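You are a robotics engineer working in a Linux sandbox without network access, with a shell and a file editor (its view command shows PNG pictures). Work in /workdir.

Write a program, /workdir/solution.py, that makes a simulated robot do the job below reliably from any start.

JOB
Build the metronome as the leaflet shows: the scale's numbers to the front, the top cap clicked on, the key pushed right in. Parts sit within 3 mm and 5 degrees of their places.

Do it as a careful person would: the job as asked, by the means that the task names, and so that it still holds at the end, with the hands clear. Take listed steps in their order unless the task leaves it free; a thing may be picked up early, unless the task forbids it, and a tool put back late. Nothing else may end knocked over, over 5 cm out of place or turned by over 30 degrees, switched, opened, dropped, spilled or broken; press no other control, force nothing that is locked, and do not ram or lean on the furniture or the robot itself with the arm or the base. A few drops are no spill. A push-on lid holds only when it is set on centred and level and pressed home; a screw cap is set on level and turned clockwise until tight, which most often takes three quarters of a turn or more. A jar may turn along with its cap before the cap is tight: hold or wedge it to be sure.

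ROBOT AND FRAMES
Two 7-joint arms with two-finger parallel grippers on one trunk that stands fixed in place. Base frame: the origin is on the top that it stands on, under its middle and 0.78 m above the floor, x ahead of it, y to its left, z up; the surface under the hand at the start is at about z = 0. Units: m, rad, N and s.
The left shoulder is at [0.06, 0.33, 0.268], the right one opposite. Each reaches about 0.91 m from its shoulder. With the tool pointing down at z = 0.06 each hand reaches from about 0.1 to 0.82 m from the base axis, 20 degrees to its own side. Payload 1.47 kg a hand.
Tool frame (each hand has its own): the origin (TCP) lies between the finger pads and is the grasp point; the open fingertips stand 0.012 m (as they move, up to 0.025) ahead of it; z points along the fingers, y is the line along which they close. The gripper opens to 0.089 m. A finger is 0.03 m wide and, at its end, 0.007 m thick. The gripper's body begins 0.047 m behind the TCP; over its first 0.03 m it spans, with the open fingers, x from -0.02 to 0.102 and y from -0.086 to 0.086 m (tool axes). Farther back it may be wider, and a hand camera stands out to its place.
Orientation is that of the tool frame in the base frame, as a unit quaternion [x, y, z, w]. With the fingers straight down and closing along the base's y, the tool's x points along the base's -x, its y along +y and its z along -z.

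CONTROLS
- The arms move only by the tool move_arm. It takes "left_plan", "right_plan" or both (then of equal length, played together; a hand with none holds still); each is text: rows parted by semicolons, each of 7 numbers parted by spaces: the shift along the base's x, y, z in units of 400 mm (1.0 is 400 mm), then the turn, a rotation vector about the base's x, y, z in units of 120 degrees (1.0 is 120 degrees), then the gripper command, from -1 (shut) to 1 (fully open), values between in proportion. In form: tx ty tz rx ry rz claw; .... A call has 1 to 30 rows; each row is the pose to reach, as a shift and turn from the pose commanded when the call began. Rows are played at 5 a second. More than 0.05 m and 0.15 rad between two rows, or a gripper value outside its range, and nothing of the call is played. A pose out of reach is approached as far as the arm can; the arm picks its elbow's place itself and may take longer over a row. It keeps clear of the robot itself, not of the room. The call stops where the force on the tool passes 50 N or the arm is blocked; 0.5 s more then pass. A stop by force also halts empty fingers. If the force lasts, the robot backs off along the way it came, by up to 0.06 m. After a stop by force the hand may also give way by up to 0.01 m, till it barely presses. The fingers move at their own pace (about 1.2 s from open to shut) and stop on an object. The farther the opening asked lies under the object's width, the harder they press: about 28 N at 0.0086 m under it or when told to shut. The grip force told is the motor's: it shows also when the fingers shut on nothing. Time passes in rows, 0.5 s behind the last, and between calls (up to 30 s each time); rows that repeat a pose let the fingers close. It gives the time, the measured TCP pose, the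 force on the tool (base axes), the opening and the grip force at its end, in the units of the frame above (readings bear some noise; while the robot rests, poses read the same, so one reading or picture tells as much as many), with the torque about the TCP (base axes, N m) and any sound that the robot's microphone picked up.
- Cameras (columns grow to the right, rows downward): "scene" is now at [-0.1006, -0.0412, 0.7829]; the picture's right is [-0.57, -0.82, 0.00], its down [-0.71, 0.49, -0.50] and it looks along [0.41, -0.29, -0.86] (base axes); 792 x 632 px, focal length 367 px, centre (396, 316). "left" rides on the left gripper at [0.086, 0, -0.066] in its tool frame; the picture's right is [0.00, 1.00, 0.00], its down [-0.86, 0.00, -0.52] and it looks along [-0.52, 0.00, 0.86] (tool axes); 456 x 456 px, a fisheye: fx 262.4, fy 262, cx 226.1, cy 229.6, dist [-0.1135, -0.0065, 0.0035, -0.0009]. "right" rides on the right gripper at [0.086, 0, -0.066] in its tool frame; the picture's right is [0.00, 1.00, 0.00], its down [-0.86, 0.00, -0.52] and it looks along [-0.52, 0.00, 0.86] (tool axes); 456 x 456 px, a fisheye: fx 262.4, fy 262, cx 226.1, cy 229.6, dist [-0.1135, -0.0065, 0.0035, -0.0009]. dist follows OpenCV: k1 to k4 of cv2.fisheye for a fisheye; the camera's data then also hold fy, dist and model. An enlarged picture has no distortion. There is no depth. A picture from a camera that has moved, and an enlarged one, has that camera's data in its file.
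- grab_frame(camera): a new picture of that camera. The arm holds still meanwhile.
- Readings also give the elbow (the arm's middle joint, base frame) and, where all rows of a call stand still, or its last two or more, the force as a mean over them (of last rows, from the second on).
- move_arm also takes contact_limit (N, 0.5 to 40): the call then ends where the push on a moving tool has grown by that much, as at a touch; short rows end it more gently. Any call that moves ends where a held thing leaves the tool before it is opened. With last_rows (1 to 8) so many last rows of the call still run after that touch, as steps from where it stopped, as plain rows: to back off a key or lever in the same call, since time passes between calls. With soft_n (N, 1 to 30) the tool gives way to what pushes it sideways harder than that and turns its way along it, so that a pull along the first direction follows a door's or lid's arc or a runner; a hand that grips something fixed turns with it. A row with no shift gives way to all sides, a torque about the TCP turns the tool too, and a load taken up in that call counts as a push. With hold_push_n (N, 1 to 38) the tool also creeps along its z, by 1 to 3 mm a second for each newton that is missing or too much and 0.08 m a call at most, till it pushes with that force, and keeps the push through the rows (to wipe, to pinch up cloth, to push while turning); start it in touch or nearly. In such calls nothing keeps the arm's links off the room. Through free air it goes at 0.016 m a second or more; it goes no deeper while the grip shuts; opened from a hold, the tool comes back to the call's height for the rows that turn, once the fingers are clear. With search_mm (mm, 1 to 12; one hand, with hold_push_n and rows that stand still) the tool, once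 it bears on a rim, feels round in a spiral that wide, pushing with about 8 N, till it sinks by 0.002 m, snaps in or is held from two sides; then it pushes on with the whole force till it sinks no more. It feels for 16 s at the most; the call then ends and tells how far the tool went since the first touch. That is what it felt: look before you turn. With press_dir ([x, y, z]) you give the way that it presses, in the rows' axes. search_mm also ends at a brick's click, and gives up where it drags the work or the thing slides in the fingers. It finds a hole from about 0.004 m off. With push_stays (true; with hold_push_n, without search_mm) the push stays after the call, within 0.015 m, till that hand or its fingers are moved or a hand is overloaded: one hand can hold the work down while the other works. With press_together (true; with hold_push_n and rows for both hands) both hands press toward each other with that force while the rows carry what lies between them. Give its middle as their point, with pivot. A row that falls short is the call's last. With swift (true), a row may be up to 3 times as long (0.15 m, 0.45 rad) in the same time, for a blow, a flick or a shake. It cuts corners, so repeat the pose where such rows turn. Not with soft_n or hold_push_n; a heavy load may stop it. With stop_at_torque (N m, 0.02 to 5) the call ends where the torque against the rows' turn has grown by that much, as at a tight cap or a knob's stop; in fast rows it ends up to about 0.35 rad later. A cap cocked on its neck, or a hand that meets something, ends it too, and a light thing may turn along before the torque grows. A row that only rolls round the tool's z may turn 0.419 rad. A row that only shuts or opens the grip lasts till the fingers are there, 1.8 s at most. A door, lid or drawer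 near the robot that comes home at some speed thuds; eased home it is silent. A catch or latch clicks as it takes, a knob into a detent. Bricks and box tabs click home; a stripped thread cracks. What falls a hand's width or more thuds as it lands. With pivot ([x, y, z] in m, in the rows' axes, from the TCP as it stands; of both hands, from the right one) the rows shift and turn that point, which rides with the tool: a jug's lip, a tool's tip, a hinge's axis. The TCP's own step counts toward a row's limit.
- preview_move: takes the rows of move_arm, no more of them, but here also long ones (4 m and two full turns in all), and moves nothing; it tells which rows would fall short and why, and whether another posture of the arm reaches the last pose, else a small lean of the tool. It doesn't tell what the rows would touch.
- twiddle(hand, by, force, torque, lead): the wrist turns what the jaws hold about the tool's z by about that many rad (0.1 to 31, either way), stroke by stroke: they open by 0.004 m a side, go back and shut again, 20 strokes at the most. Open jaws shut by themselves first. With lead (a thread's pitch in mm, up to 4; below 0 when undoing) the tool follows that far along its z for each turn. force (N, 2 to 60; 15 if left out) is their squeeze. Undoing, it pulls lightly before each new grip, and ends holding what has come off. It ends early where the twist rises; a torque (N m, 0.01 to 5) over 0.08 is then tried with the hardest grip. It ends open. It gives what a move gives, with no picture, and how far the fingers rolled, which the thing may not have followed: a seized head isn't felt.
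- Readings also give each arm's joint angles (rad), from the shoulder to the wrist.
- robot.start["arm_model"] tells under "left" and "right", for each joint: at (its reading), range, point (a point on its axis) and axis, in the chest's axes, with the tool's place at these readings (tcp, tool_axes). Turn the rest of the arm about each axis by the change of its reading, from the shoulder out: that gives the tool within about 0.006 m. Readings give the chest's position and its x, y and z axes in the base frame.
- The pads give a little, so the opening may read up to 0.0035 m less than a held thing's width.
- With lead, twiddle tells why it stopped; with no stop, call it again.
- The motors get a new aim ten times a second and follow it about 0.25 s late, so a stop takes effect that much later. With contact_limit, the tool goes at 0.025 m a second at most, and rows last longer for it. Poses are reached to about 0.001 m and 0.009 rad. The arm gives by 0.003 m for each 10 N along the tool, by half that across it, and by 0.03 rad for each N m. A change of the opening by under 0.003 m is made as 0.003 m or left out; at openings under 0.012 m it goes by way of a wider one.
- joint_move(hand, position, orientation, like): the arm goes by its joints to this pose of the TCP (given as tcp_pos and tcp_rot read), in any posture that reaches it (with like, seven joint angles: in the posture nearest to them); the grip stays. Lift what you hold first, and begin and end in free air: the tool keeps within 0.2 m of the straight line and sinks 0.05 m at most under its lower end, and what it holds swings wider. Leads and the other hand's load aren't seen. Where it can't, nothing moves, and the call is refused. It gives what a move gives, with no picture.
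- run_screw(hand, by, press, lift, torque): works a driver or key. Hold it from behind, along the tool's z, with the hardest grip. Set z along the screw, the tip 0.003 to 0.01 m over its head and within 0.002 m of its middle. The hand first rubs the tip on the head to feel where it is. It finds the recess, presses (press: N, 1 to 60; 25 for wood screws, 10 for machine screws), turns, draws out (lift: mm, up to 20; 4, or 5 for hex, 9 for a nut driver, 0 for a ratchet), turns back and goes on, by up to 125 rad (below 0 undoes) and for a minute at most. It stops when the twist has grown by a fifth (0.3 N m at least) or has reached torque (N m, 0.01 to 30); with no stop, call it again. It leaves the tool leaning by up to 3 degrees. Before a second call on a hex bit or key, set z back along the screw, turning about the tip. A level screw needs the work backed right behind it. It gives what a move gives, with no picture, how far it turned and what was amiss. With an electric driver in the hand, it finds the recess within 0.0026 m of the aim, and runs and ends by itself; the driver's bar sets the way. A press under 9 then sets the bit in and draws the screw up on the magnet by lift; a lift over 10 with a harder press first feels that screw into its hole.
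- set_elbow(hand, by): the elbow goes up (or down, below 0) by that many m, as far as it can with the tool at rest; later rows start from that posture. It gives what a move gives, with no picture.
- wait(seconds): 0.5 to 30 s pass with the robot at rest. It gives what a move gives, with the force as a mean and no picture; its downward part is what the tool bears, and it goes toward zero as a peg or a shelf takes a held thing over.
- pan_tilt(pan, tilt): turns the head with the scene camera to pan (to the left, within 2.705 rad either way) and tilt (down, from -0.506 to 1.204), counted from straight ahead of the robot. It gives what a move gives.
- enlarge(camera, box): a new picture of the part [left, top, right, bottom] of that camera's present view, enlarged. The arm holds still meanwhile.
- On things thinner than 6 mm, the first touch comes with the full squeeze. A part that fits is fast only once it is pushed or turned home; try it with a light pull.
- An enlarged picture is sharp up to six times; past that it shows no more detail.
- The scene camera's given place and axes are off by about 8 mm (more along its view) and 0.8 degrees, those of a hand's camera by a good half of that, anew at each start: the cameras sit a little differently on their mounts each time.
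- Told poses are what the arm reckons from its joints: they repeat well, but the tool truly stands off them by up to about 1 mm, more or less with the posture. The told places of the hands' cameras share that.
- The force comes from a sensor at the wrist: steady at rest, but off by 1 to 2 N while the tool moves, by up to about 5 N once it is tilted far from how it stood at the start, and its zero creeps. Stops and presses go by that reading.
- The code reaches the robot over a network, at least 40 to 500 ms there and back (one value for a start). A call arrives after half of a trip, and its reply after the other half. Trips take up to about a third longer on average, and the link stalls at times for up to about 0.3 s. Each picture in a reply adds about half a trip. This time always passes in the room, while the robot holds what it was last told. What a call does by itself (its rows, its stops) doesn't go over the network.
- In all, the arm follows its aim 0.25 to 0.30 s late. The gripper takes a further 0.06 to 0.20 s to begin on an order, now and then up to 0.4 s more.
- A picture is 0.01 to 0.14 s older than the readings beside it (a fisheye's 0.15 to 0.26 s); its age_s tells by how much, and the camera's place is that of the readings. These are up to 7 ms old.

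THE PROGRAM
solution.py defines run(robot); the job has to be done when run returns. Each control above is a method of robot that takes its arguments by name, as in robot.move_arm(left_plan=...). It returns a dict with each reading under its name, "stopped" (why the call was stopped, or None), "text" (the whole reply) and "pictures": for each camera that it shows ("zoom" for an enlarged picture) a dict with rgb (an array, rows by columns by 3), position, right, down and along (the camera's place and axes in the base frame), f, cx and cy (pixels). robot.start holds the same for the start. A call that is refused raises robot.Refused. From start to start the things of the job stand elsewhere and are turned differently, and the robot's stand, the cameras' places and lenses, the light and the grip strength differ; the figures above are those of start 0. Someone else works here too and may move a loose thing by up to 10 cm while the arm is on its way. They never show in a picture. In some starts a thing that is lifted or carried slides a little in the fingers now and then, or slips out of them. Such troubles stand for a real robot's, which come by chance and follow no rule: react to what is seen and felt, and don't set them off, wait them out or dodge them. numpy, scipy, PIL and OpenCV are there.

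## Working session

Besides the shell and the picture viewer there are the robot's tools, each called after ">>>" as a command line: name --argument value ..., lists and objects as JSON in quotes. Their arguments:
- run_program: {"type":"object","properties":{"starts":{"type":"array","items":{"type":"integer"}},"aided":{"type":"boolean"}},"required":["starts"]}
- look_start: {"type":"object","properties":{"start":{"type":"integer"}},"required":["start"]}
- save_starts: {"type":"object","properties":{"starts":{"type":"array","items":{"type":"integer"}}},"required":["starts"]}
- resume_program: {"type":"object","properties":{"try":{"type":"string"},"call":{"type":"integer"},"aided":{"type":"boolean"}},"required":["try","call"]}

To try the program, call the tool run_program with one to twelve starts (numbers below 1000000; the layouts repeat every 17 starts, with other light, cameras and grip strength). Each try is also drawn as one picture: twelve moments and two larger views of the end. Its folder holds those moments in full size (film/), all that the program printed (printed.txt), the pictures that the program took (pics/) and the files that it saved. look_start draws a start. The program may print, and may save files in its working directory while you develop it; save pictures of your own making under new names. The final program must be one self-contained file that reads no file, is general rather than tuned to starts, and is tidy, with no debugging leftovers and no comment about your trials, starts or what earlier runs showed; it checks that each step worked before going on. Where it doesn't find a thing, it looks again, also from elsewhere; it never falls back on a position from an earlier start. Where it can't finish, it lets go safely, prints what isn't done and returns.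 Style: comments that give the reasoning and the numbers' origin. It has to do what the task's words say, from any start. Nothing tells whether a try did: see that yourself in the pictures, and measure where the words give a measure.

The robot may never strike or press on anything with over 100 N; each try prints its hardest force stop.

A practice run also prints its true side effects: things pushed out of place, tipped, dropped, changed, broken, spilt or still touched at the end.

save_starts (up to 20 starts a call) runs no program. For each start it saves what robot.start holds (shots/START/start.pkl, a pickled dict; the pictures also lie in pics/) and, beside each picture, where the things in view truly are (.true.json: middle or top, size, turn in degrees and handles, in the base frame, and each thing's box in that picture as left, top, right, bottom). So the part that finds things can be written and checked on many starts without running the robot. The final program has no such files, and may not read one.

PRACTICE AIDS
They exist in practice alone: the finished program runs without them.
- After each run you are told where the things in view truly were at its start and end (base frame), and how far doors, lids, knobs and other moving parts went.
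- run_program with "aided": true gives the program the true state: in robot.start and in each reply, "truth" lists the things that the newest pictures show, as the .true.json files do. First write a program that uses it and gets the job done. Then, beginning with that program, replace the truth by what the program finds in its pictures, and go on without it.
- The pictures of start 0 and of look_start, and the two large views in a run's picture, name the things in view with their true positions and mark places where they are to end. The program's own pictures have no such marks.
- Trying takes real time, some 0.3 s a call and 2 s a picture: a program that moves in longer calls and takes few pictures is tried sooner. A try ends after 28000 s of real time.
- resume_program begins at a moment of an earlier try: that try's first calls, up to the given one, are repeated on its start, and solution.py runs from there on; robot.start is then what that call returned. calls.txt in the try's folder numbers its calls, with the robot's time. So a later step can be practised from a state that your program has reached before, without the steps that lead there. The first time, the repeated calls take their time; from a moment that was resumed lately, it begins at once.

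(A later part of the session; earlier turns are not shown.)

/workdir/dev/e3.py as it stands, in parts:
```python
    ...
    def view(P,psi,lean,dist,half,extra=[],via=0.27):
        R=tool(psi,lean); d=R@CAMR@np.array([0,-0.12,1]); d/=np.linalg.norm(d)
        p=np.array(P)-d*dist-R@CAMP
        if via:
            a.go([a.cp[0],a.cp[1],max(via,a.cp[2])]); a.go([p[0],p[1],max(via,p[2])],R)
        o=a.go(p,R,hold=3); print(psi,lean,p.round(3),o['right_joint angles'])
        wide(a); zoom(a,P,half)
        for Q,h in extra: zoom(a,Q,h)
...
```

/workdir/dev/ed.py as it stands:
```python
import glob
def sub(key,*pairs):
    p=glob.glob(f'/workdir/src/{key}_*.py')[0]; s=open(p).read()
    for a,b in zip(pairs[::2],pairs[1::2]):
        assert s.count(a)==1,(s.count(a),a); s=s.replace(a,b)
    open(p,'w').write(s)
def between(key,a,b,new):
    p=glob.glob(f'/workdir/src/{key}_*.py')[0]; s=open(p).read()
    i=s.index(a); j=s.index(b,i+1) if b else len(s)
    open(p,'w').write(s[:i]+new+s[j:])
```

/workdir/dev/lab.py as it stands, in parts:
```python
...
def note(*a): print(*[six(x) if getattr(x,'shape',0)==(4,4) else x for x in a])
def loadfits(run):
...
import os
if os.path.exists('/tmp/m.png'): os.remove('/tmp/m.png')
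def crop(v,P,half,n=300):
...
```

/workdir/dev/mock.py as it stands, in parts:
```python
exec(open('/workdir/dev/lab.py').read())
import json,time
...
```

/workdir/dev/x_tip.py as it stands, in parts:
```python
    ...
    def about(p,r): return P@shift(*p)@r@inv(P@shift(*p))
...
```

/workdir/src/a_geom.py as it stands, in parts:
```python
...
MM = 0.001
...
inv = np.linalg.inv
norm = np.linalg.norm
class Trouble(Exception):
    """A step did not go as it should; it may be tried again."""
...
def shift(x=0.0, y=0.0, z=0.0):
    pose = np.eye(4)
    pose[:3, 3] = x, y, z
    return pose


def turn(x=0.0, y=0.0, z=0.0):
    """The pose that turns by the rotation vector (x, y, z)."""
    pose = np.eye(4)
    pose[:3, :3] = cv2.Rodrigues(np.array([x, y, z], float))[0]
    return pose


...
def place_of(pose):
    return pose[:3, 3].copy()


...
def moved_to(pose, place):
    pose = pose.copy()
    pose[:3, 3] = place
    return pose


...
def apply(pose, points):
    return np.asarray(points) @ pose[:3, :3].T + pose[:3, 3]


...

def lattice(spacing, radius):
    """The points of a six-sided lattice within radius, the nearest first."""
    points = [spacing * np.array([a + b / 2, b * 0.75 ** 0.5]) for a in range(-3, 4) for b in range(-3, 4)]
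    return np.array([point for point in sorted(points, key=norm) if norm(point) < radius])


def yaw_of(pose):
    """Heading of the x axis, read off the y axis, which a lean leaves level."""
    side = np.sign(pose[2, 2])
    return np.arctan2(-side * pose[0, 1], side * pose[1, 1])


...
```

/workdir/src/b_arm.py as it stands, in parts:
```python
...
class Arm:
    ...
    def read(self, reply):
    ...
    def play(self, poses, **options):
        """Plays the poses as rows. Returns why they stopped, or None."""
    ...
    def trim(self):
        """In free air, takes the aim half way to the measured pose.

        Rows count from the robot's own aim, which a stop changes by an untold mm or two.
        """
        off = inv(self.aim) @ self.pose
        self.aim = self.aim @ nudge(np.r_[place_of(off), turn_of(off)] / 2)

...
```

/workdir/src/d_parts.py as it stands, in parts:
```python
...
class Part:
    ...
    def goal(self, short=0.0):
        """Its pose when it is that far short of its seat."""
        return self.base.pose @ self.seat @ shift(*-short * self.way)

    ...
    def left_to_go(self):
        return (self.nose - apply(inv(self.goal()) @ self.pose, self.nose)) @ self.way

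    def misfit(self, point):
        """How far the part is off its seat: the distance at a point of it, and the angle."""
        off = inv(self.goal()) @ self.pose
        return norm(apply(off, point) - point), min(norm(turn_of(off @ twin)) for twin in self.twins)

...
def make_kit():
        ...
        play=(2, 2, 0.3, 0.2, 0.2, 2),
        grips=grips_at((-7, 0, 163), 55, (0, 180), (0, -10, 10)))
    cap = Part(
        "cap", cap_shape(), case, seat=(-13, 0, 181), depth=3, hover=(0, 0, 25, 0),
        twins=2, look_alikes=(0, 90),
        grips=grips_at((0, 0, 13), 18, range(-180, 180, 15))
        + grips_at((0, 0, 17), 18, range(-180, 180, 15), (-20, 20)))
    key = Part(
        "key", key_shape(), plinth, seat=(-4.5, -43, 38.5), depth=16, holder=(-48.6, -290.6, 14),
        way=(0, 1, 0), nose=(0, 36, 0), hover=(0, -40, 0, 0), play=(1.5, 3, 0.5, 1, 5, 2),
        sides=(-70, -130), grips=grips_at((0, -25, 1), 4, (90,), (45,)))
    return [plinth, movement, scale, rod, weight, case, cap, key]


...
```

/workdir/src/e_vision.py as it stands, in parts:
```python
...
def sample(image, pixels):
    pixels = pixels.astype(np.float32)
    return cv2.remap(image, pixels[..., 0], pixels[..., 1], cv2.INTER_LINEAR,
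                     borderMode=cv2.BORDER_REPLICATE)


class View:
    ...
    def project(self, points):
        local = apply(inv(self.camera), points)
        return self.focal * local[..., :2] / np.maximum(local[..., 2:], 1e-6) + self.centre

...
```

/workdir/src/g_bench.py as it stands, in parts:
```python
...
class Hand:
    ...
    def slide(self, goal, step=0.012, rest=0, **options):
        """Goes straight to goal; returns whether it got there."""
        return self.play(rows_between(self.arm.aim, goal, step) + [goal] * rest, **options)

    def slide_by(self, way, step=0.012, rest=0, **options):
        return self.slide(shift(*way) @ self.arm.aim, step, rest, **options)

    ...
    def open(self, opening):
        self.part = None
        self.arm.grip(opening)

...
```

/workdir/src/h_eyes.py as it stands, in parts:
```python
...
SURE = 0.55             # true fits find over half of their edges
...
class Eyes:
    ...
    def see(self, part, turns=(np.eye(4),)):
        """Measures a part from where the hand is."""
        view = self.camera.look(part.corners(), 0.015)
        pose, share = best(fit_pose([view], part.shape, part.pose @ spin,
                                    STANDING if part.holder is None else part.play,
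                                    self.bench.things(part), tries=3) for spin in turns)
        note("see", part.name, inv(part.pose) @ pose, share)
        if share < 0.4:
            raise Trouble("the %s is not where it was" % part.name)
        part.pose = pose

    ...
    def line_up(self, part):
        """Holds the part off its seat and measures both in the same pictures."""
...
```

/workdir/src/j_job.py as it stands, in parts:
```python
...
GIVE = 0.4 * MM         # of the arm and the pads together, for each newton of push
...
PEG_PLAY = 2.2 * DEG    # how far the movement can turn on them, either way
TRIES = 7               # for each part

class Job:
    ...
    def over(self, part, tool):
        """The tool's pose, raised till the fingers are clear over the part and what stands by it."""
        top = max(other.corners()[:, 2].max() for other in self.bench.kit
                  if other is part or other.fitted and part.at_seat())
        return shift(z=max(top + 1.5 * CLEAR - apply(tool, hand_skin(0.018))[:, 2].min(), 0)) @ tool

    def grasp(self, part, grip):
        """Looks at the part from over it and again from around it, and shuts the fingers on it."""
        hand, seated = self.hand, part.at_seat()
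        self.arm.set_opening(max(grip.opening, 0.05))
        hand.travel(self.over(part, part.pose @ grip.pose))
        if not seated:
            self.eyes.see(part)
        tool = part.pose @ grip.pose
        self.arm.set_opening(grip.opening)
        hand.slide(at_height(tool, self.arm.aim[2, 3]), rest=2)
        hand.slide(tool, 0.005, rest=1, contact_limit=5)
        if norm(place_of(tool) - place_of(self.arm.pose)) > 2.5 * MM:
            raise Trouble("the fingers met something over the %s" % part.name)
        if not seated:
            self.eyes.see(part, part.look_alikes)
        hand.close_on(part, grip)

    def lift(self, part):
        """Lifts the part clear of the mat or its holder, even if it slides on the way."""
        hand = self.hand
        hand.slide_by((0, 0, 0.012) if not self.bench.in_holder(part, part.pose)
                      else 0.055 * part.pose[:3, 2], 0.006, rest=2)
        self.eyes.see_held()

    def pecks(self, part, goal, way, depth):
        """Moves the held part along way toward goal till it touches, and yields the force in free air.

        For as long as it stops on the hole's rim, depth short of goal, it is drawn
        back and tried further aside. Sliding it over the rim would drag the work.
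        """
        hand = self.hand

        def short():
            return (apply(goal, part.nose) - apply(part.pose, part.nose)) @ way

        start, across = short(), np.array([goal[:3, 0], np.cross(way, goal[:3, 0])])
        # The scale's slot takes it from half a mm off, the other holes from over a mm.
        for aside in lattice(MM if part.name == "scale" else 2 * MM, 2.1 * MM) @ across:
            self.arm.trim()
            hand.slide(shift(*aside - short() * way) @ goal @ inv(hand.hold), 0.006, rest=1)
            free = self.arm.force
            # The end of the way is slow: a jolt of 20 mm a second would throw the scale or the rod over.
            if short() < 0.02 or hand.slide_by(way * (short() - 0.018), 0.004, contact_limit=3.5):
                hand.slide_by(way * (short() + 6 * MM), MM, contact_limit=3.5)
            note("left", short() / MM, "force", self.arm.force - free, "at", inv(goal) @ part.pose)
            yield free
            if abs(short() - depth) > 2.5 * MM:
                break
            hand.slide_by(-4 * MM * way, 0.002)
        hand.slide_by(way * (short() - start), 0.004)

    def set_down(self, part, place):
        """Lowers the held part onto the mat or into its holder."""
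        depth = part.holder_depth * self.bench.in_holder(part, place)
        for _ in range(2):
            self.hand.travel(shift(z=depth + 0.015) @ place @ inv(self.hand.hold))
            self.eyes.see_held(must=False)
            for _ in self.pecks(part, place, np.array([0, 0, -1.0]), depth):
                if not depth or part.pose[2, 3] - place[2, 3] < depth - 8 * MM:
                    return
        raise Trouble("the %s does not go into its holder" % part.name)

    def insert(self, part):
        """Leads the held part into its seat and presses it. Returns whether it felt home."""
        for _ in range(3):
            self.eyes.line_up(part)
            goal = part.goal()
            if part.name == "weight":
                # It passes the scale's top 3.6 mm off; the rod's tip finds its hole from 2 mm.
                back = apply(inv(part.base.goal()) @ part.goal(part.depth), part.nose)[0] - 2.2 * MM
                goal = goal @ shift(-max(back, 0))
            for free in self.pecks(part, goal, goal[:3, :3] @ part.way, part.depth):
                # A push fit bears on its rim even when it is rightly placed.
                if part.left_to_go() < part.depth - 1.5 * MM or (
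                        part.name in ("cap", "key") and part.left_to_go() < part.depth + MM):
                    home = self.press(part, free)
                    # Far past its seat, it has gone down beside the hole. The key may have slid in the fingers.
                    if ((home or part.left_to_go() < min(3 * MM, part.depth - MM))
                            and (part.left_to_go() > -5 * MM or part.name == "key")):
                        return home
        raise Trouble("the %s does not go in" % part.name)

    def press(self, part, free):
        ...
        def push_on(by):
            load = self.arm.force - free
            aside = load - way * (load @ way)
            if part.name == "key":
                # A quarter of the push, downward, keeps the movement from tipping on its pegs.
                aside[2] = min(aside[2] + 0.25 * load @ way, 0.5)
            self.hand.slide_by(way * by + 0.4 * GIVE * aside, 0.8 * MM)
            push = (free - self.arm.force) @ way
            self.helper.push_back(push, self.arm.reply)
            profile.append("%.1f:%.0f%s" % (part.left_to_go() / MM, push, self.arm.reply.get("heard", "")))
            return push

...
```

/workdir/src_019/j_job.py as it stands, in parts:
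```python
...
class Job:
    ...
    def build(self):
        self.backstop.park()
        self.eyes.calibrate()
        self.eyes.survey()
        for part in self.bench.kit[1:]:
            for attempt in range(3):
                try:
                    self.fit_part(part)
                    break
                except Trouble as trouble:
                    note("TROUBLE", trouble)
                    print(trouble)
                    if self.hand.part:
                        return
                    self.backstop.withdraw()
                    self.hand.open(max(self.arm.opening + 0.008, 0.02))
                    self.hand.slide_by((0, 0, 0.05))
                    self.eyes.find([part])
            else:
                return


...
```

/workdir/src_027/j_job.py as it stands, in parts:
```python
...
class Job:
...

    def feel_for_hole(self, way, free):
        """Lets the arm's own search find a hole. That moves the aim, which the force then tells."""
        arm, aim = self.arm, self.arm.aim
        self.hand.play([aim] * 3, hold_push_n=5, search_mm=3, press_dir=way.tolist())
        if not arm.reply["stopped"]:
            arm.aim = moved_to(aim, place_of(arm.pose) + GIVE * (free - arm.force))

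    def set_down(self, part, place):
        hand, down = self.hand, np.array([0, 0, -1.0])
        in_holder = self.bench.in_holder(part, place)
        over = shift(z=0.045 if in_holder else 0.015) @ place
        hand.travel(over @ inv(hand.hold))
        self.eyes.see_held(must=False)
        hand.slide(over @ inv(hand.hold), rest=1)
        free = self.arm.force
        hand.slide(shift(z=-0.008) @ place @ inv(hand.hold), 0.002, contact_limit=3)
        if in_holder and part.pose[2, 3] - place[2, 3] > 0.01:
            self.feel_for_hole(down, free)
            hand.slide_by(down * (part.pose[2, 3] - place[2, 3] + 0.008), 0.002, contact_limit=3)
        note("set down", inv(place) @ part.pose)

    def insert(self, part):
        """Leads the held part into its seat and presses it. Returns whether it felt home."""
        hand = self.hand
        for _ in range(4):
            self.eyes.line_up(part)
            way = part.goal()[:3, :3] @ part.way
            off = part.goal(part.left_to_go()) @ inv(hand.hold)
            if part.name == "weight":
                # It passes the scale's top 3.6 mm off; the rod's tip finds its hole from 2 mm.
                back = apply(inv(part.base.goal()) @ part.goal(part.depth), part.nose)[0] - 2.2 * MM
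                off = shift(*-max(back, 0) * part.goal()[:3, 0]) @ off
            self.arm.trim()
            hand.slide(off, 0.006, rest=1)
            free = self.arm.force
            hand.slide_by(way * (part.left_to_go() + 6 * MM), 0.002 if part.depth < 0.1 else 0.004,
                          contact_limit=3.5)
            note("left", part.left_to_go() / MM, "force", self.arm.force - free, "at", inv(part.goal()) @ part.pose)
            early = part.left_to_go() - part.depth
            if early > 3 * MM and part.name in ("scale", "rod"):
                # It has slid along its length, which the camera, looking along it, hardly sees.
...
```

```bash
cd /workdir && python - <<'E'
import glob,re
for r in sorted(glob.glob('/workdir/runs/02[1-7]*/notes.txt')):
    p=None; out=[]
    for l in open(r):
        w=l.split()
        if w[1]=='==': p=w[2]; out.append(p.upper()) if p in('scale','rod') and w[4]=='False' else 0
        if p in('scale','rod') and w[1] in('left','search'):
            a=l.split('at [')[1].split()[:3] if 'at [' in l else w[2:3]; out.append(w[1][0]+'('+','.join(a)+')')
    if out: print(r.split('/')[-2][:3]+r.split('/')[-2][9:],*out[:12])
E
grep -h -A3 "search_mm" runs/027_start23/calls.txt | cut -c1-100 | head -3
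```

```text
02110 SCALE l(1.1,0.4,0.1) ROD l(0.9,-0.7,-0.3)
02116 SCALE l(0.3,-0.1,11.7) s(1.2,0.4,-0.4) ROD l(0.2,-0.1,-0.1)
0212 SCALE l(0.6,-0.4,11.5) s(-1.5,0.3,-0.4) ROD l(0.5,0.0,-0.6)
0214 SCALE l(0.2,0.4,-0.0) ROD l(0.3,0.7,0.3)
0216 SCALE l(-0.1,0.3,0.2) ROD l(0.3,0.2,-0.4)
0217 SCALE l(0.6,0.1,-1.0) ROD l(1.1,-0.1,-0.6)
0218 SCALE l(0.5,0.6,11.3) s(-0.2,-0.3,-0.6) ROD l(1.0,0.2,-0.5)
0219 SCALE l(-0.3,-0.9,25.1) s(1.3,1.7,24.2) l(1.5,-0.9,23.9) s(2.5,-1.0,23.3) l(0.6,-1.7,22.9) s(-1.3,-2.5,22.7) l(-0.1,2.0,22.8) s(-1.5,-0.5,22.4)
0220 SCALE l(0.2,0.5,11.6) s(1.4,0.7,10.4) l(1.5,-0.9,10.9) s(0.2,0.7,-1.0) ROD l(0.5,-0.2,0.4)
02211 SCALE l(0.4,0.6,11.4) s(0.6,-0.1,-0.1) ROD l(0.9,-0.4,-0.1)
02212 SCALE l(0.3,-0.1,11.7) s(0.2,-0.9,-0.2) ROD l(0.1,-0.6,-0.3)
02213 SCALE l(-0.4,-0.2,12.2) s(0.3,2.3,0.0) ROD l(0.8,0.1,-0.2)
02214 SCALE l(-0.0,0.4,12.2) s(1.0,-1.2,0.4) ROD l(-1.9,-0.2,26.2) s(-0.8,-1.4,25.7) l(-1.5,-2.3,25.6) s(-0.2,-2.9,25.2) l(-2.8,-1.9,25.2) s(-1.0,-3.2,25.0) l(-2.7,-2.0,24.7) s(-3.8,-4.7,-16.0)
02215 SCALE l(1.0,0.0,11.5) s(1.2,-2.1,-0.5) ROD l(-0.1,0.2,25.8) s(2.5,-1.7,-0.3)
02216 SCALE l(0.6,-0.1,11.8) s(-0.0,-0.7,-0.2) ROD l(1.2,-0.4,-0.4)
0222 SCALE l(-0.1,0.6,11.5) s(-0.5,-2.3,-0.3) ROD l(1.2,0.0,-0.2)
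0225 SCALE l(0.4,-0.1,-0.7) ROD l(1.0,0.2,-0.5)
0229 SCALE
0230 SCALE l(0.9,-0.2,11.9) s(-0.1,0.3,-0.1) ROD l(0.1,0.4,8.7) l(1.4,-0.9,34.2) l(0.5,0.4,25.9) s(-0.9,0.1,25.3) l(1.0,-0.6,26.7) s(0.3,-2.4,26.1)
02311 SCALE l(0.6,-0.3,11.8) s(0.2,-0.1,0.0) ROD l(0.7,0.1,29.7) l(0.4,0.6,25.7) s(-0.6,-0.3,24.7) l(1.1,0.4,24.8) s(-1.1,0.5,23.6) l(0.2,-0.7,23.8)
02314 SCALE l(0.8,-0.2,12.2) s(0.2,0.2,0.3) ROD l(0.7,0.1,0.2)
02316 SCALE l(0.3,0.5,11.5) s(-0.3,-0.8,11.0) l(0.4,-0.5,-0.3) ROD l(1.3,-0.5,-0.5)
0232 SCALE l(1.2,0.5,11.6) s(1.6,-1.3,10.8) l(-0.3,-0.6,11.8) s(-0.4,-1.6,-0.3) ROD l(0.6,0.6,25.4) s(3.1,-1.1,-0.7)
0235 SCALE l(0.3,-0.4,11.6) s(1.0,1.4,-0.6) ROD l(0.8,0.4,-2.5)
0250 SCALE l(0.5,0.5,11.4) s(1.2,-1.7,-0.6) ROD l(0.4,-0.8,-0.5)
02511 SCALE l(0.1,-0.2,12.2) s(0.3,-0.9,0.2) ROD l(0.7,-0.2,0.8)
0255 SCALE l(0.9,0.1,12.4) s(0.2,-1.7,0.2) ROD l(0.1,1.0,1.4)
0259 SCALE l(1.4,0.1,10.6) s(0.1,0.4,-1.3) ROD l(0.9,-0.4,24.5) s(0.2,1.8,-1.3)
02718 SCALE l(0.9,-0.1,0.4) ROD l(0.6,0.8,-1.1)
02720 SCALE l(-0.8,-0.4,11.4) s(0.1,1.3,-1.0) ROD l(0.2,0.2,-0.2)
02721 SCALE l(-0.6,0.2,-0.3) ROD l(0.4,-0.2,-0.2)
02723 SCALE l(0.1,-0.8,12.8) s(-1.0,-0.8,0.8) ROD l(0.0,-0.2,-0.2)
02724 SCALE l(0.3,0.1,0.6) ROD l(0.5,0.5,0.4)
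02725 SCALE l(1.5,-1.0,13.4) s(-1.4,0.0,1.5) ROD ROD l(0.3,0.1,0.6)
```

```bash
cd /workdir && python - <<'E'
import pickle,numpy as np,glob
for r in sorted(glob.glob('/workdir/runs/0[012]*/log.pkl')):
    L=pickle.load(open(r,'rb'))
    for i,c in enumerate(L):
        if 'left the tool' in (c[2].get('stopped') or '') or (i and c[2].get('right_opening',1)<.001 and c[0]=='move_arm' and 'right_plan' in c[1] and (p:=[k[2] for k in L[:i] if 'right_opening' in k[2]][-1])['right_opening']>.003 and p['right_grip_force']>15):
            j=i-1
            while L[j][2].get('right_grip_force',30)>15: j-=1
            while 'right_grip_force' not in L[j+1][2]: j+=1
            g=L[j+1][2]; print(r.split('/')[-2],i,'after %d calls %.0f s'%(i-j-1,c[2]['t']-g['t']),'w%.0f'%(g['right_opening']*1000),((np.array(c[2]['right_tcp_pos'])-g['right_tcp_pos'])*1000).round(),c[2].get('heard'),(c[2]['stopped'] or '')[:60])
E
```

```text
007_start0 22 after 13 calls 21 s w53 [-53. 361. 244.] thud stopped in row 4 (right hand): the held thing left the tool;
019_start9 66 after 1 calls 2 s w4 [ 1.  0. 42.] None stopped in row 9 (right hand): the held thing left the tool;
022_start9 73 after 3 calls 5 s w4 [-35. -85.  78.] None stopped in row 5 (right hand): the held thing left the tool;
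023_start0 30 after 3 calls 9 s w48 [  7. -44. 111.] thud stopped in row 8 (right hand): the held thing left the tool;
025_start0 147 after 4 calls 4 s w21 [  0.  -0. 112.] None stopped in row 5 (right hand): the held thing left the tool;
027_start18 33 after 3 calls 7 s w48 [ -0.  -0. 110.] None stopped in row 5 (right hand): the held thing left the tool;
029_start26 48 after 3 calls 7 s w48 [  2. -11.  70.] None stopped in row 5 (right hand): the held thing left the tool;
029_start31 183 after 3 calls 7 s w54 [ -0.   0. 114.] None stopped in row 5 (right hand): the held thing left the tool;
029_start31 205 after 3 calls 8 s w54 [  0.   3. 204.] thud stopped in row 10 (right hand): the held thing left the tool
```

```bash
cd /workdir && python - <<'E'
import sys; sys.path.insert(0,'dev')
from ed import *
between('a','def lattice','def yaw_of','')
between('j','    def pecks','    def set_down','''    def feel_for_hole(self, way, free):
        """Lets the arm's own search find a hole. That moves the aim, which the force then tells."""
        arm, aim = self.arm, self.arm.aim
        self.hand.play([aim] * 3, hold_push_n=5, search_mm=3, press_dir=way.tolist())
        if not arm.reply["stopped"]:
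            arm.aim = moved_to(aim, place_of(arm.pose) + GIVE * (free - arm.force))

    def touches(self, part, goal, way, depth):
        """Moves the held part along way toward goal till it touches, and yields the force in free air.

        Where it stops on the hole's rim, depth short of goal, the scale or the rod
        is slid about. That would drag at what stands by then, so the later parts
        are drawn back instead, and tried 2 mm aside.
        """
        hand, slid = self.hand, part.name in ("scale", "rod")

        def short():
            return (apply(goal, part.nose) - apply(part.pose, part.nose)) @ way

        start, across = short(), np.array([goal[:3, 0], np.cross(way, goal[:3, 0])])
        for aside in ASIDES[:1 if slid else None] @ across:
            self.arm.trim()
            hand.slide(shift(*aside - short() * way) @ goal @ inv(hand.hold), 0.006, rest=1)
            free = self.arm.force
            # The end of the way is slow: a jolt of 20 mm a second would throw the scale or the rod over.
            if short() < 0.02 or hand.slide_by(way * (short() - 0.019), 0.004, contact_limit=3.5):
                hand.slide_by(way * (short() + 6 * MM), MM, contact_limit=3.5)
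            note("left", short() / MM, "force", self.arm.force - free, "at", inv(goal) @ part.pose)
            if slid and abs(short() - depth) < 2.5 * MM:
                self.feel_for_hole(way, free)
                note("search", "at", inv(goal) @ part.pose)
            yield free
            if abs(short() - depth) > 2.5 * MM:
                break
            hand.slide_by(-4 * MM * way, 0.002)
        hand.slide_by(way * (short() - start), 0.004)

    def level_key(self, key):
        """Lays the key's nose on the floor of the case's slot, to learn its height.

        The camera looks down on the key, and can't tell whether it has sagged.
        """
        hand, sill = self.hand, (0, 28 * MM, 0)
        for rise in (0, 4 * MM, -4 * MM, 8 * MM):
            outside, inside = (shift(z=rise) @ key.goal(short) @ inv(hand.hold) for short in (0.054, 0.035))
            hand.slide(outside, 0.006, rest=1)
            if hand.slide(inside, 0.002, rest=1, contact_limit=2.5):
                # The slot is 9 mm higher than the key is thick, and has the hole behind its middle.
                hand.slide_by((0, 0, -9 * MM), 0.6 * MM, contact_limit=2)
                sag = apply(inv(key.goal()) @ key.pose, sill)[2] + 4.5 * MM
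                note("sag", sag / MM, rise / MM, bool(self.arm.reply["stopped"]))
                # It swings about the pads, which are as far behind its middle as the sill is ahead.
                hand.hold = hand.hold @ shift(y=-sill[1]) @ turn(x=-sag / (2 * sill[1])) @ shift(*sill)
                hand.taken, key.pose = hand.hold, self.arm.pose @ hand.hold
                return
            hand.slide(outside, 0.006)
        raise Trouble("the key does not find the slot in the case")

''')
sub('j','''            goal = part.goal()
            if part.name == "weight":''','''            goal = part.goal()
            if part.name == "key":
                self.level_key(part)
            if part.name == "weight":''','''                if part.left_to_go() < part.depth - 1.5 * MM or (
                        part.name in ("cap", "key") and part.left_to_go() < part.depth + MM):''','''                if part.left_to_go() < part.depth + {"cap": 1, "key": attempt}.get(part.name, -1.5) * MM:''',
'''        for _ in range(3):
            self.eyes.line_up(part)''','''        for attempt in range(3):
            self.eyes.line_up(part)''',
'''                        return home
        raise Trouble("the %s does not go in" % part.name)''','''                        return home
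            self.draw_out(part)
        raise Trouble("the %s does not go in" % part.name)''',
'''            if part.name == "key":
                # A quarter of the push, downward, keeps the movement from tipping on its pegs.
                aside[2] = min(aside[2] + 0.25 * load @ way, 0.5)
''','''            if part.name == "key" and part.left_to_go() < part.depth - 3 * MM:
                # A quarter of the push, downward, keeps the movement from tipping on its pegs.
                # Past 2 mm of that, it would be the key that gives way in the fingers.
                sunk = -apply(inv(part.goal()) @ part.pose, part.nose)[2]
                aside[2] = np.clip(aside[2] + 0.25 * load @ way, -3 * (sunk < 2 * MM), 0.5)
''','''    def lift(self, part):
        """Lifts the part clear of the mat or its holder, even if it slides on the way."""
        hand = self.hand
''','''    def draw_out(self, part):
        """Draws a key that is part way in back, till it is clear of the case."""
        if part.name == "key" and part.misfit(part.nose)[0] < 0.052:
            self.hand.slide_by(part.goal()[:3, 1] * (part.left_to_go() - 0.056), 0.002)

    def lift(self, part):
        """Lifts the part clear of the mat or its holder, even if it slides on the way."""
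        hand = self.hand
        self.draw_out(part)
''','''TRIES = 7 ''','''ASIDES = np.array([(0, 0), (0, -2), (1.7, 1), (-1.7, 1), (1.7, -1), (-1.7, -1), (0, 2)]) * MM
TRIES = 7 ''','''        if not seated:
            self.eyes.see(part)
        tool =''','''        if not (seated and part.slim):
            self.eyes.see(part)
        tool =''')
sub('d','(-4.5, -43, 38.5)','(-4.2, -43, 39)')
sub('h','''        if share < 0.4:
            raise Trouble("the %s is not where it was" % part.name)''','''        # A fit that has wandered far may have found a few edges of a part that is further off still.
        if share < (0.4 if norm(place_of(pose) - place_of(part.pose)) < 4 * MM else SURE):
            raise Trouble("the %s is not where it was" % part.name)''')
exec(open('dev/lab.py').read())
def ink(view,pose):
    ys,zs=np.meshgrid(np.arange(-6,6.1,.5),np.arange(4,110,.5))
    strip=sample(view.image,view.project(apply(pose,np.dstack([0*ys-2,ys,zs])*MM))).mean(axis=2)
    marks=np.abs(cv2.GaussianBlur(strip,(0,0),1.2)/cv2.blur(strip,(3,21))-1).mean(axis=1)
    return strip,np.median(marks[:44]),np.median(marks[60:])
ims=[]
for r in sorted(glob.glob('runs/02[579]*')):
    f=[f for f in loadfits(r[5:]) if f['name']=='scale' and len(f['views'])==3 and f['views'][1].from_side][0]
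    s,a,b=ink(f['views'][1],f['out'][0]); print('%.4f %.4f %.1f |'%(a,b,b/a),end=' '); ims.append(np.pad(s[::-1]**2*255,((0,0),(0,4))))
cv2.imwrite('/tmp/m.png',cv2.resize(np.hstack(ims),None,fx=2,fy=2))
E
```

```text
0.0029 0.0414 14.2 | 0.0019 0.0502 25.8 | 0.0009 0.0555 65.1 | 0.0012 0.0458 37.1 | 0.0030 0.0800 26.8 | 0.0011 0.0444 41.4 | 0.0027 0.0609 22.3 | 0.0013 0.0605 45.3 | 0.0011 0.0799 73.2 | 0.0018 0.0724 40.5 | 0.0015 0.0878 56.8 | 0.0016 0.0616 38.9 | 0.0019 0.0816 42.6 | 0.0030 0.0519 17.3 | 0.0018 0.0689 38.1 | 0.0030 0.0854 28.5 | [ WARN:0@18.951] global loadsave.cpp:1063 imwrite_ Unsupported depth image for selected encoder is fallbacked to CV_8U.
```

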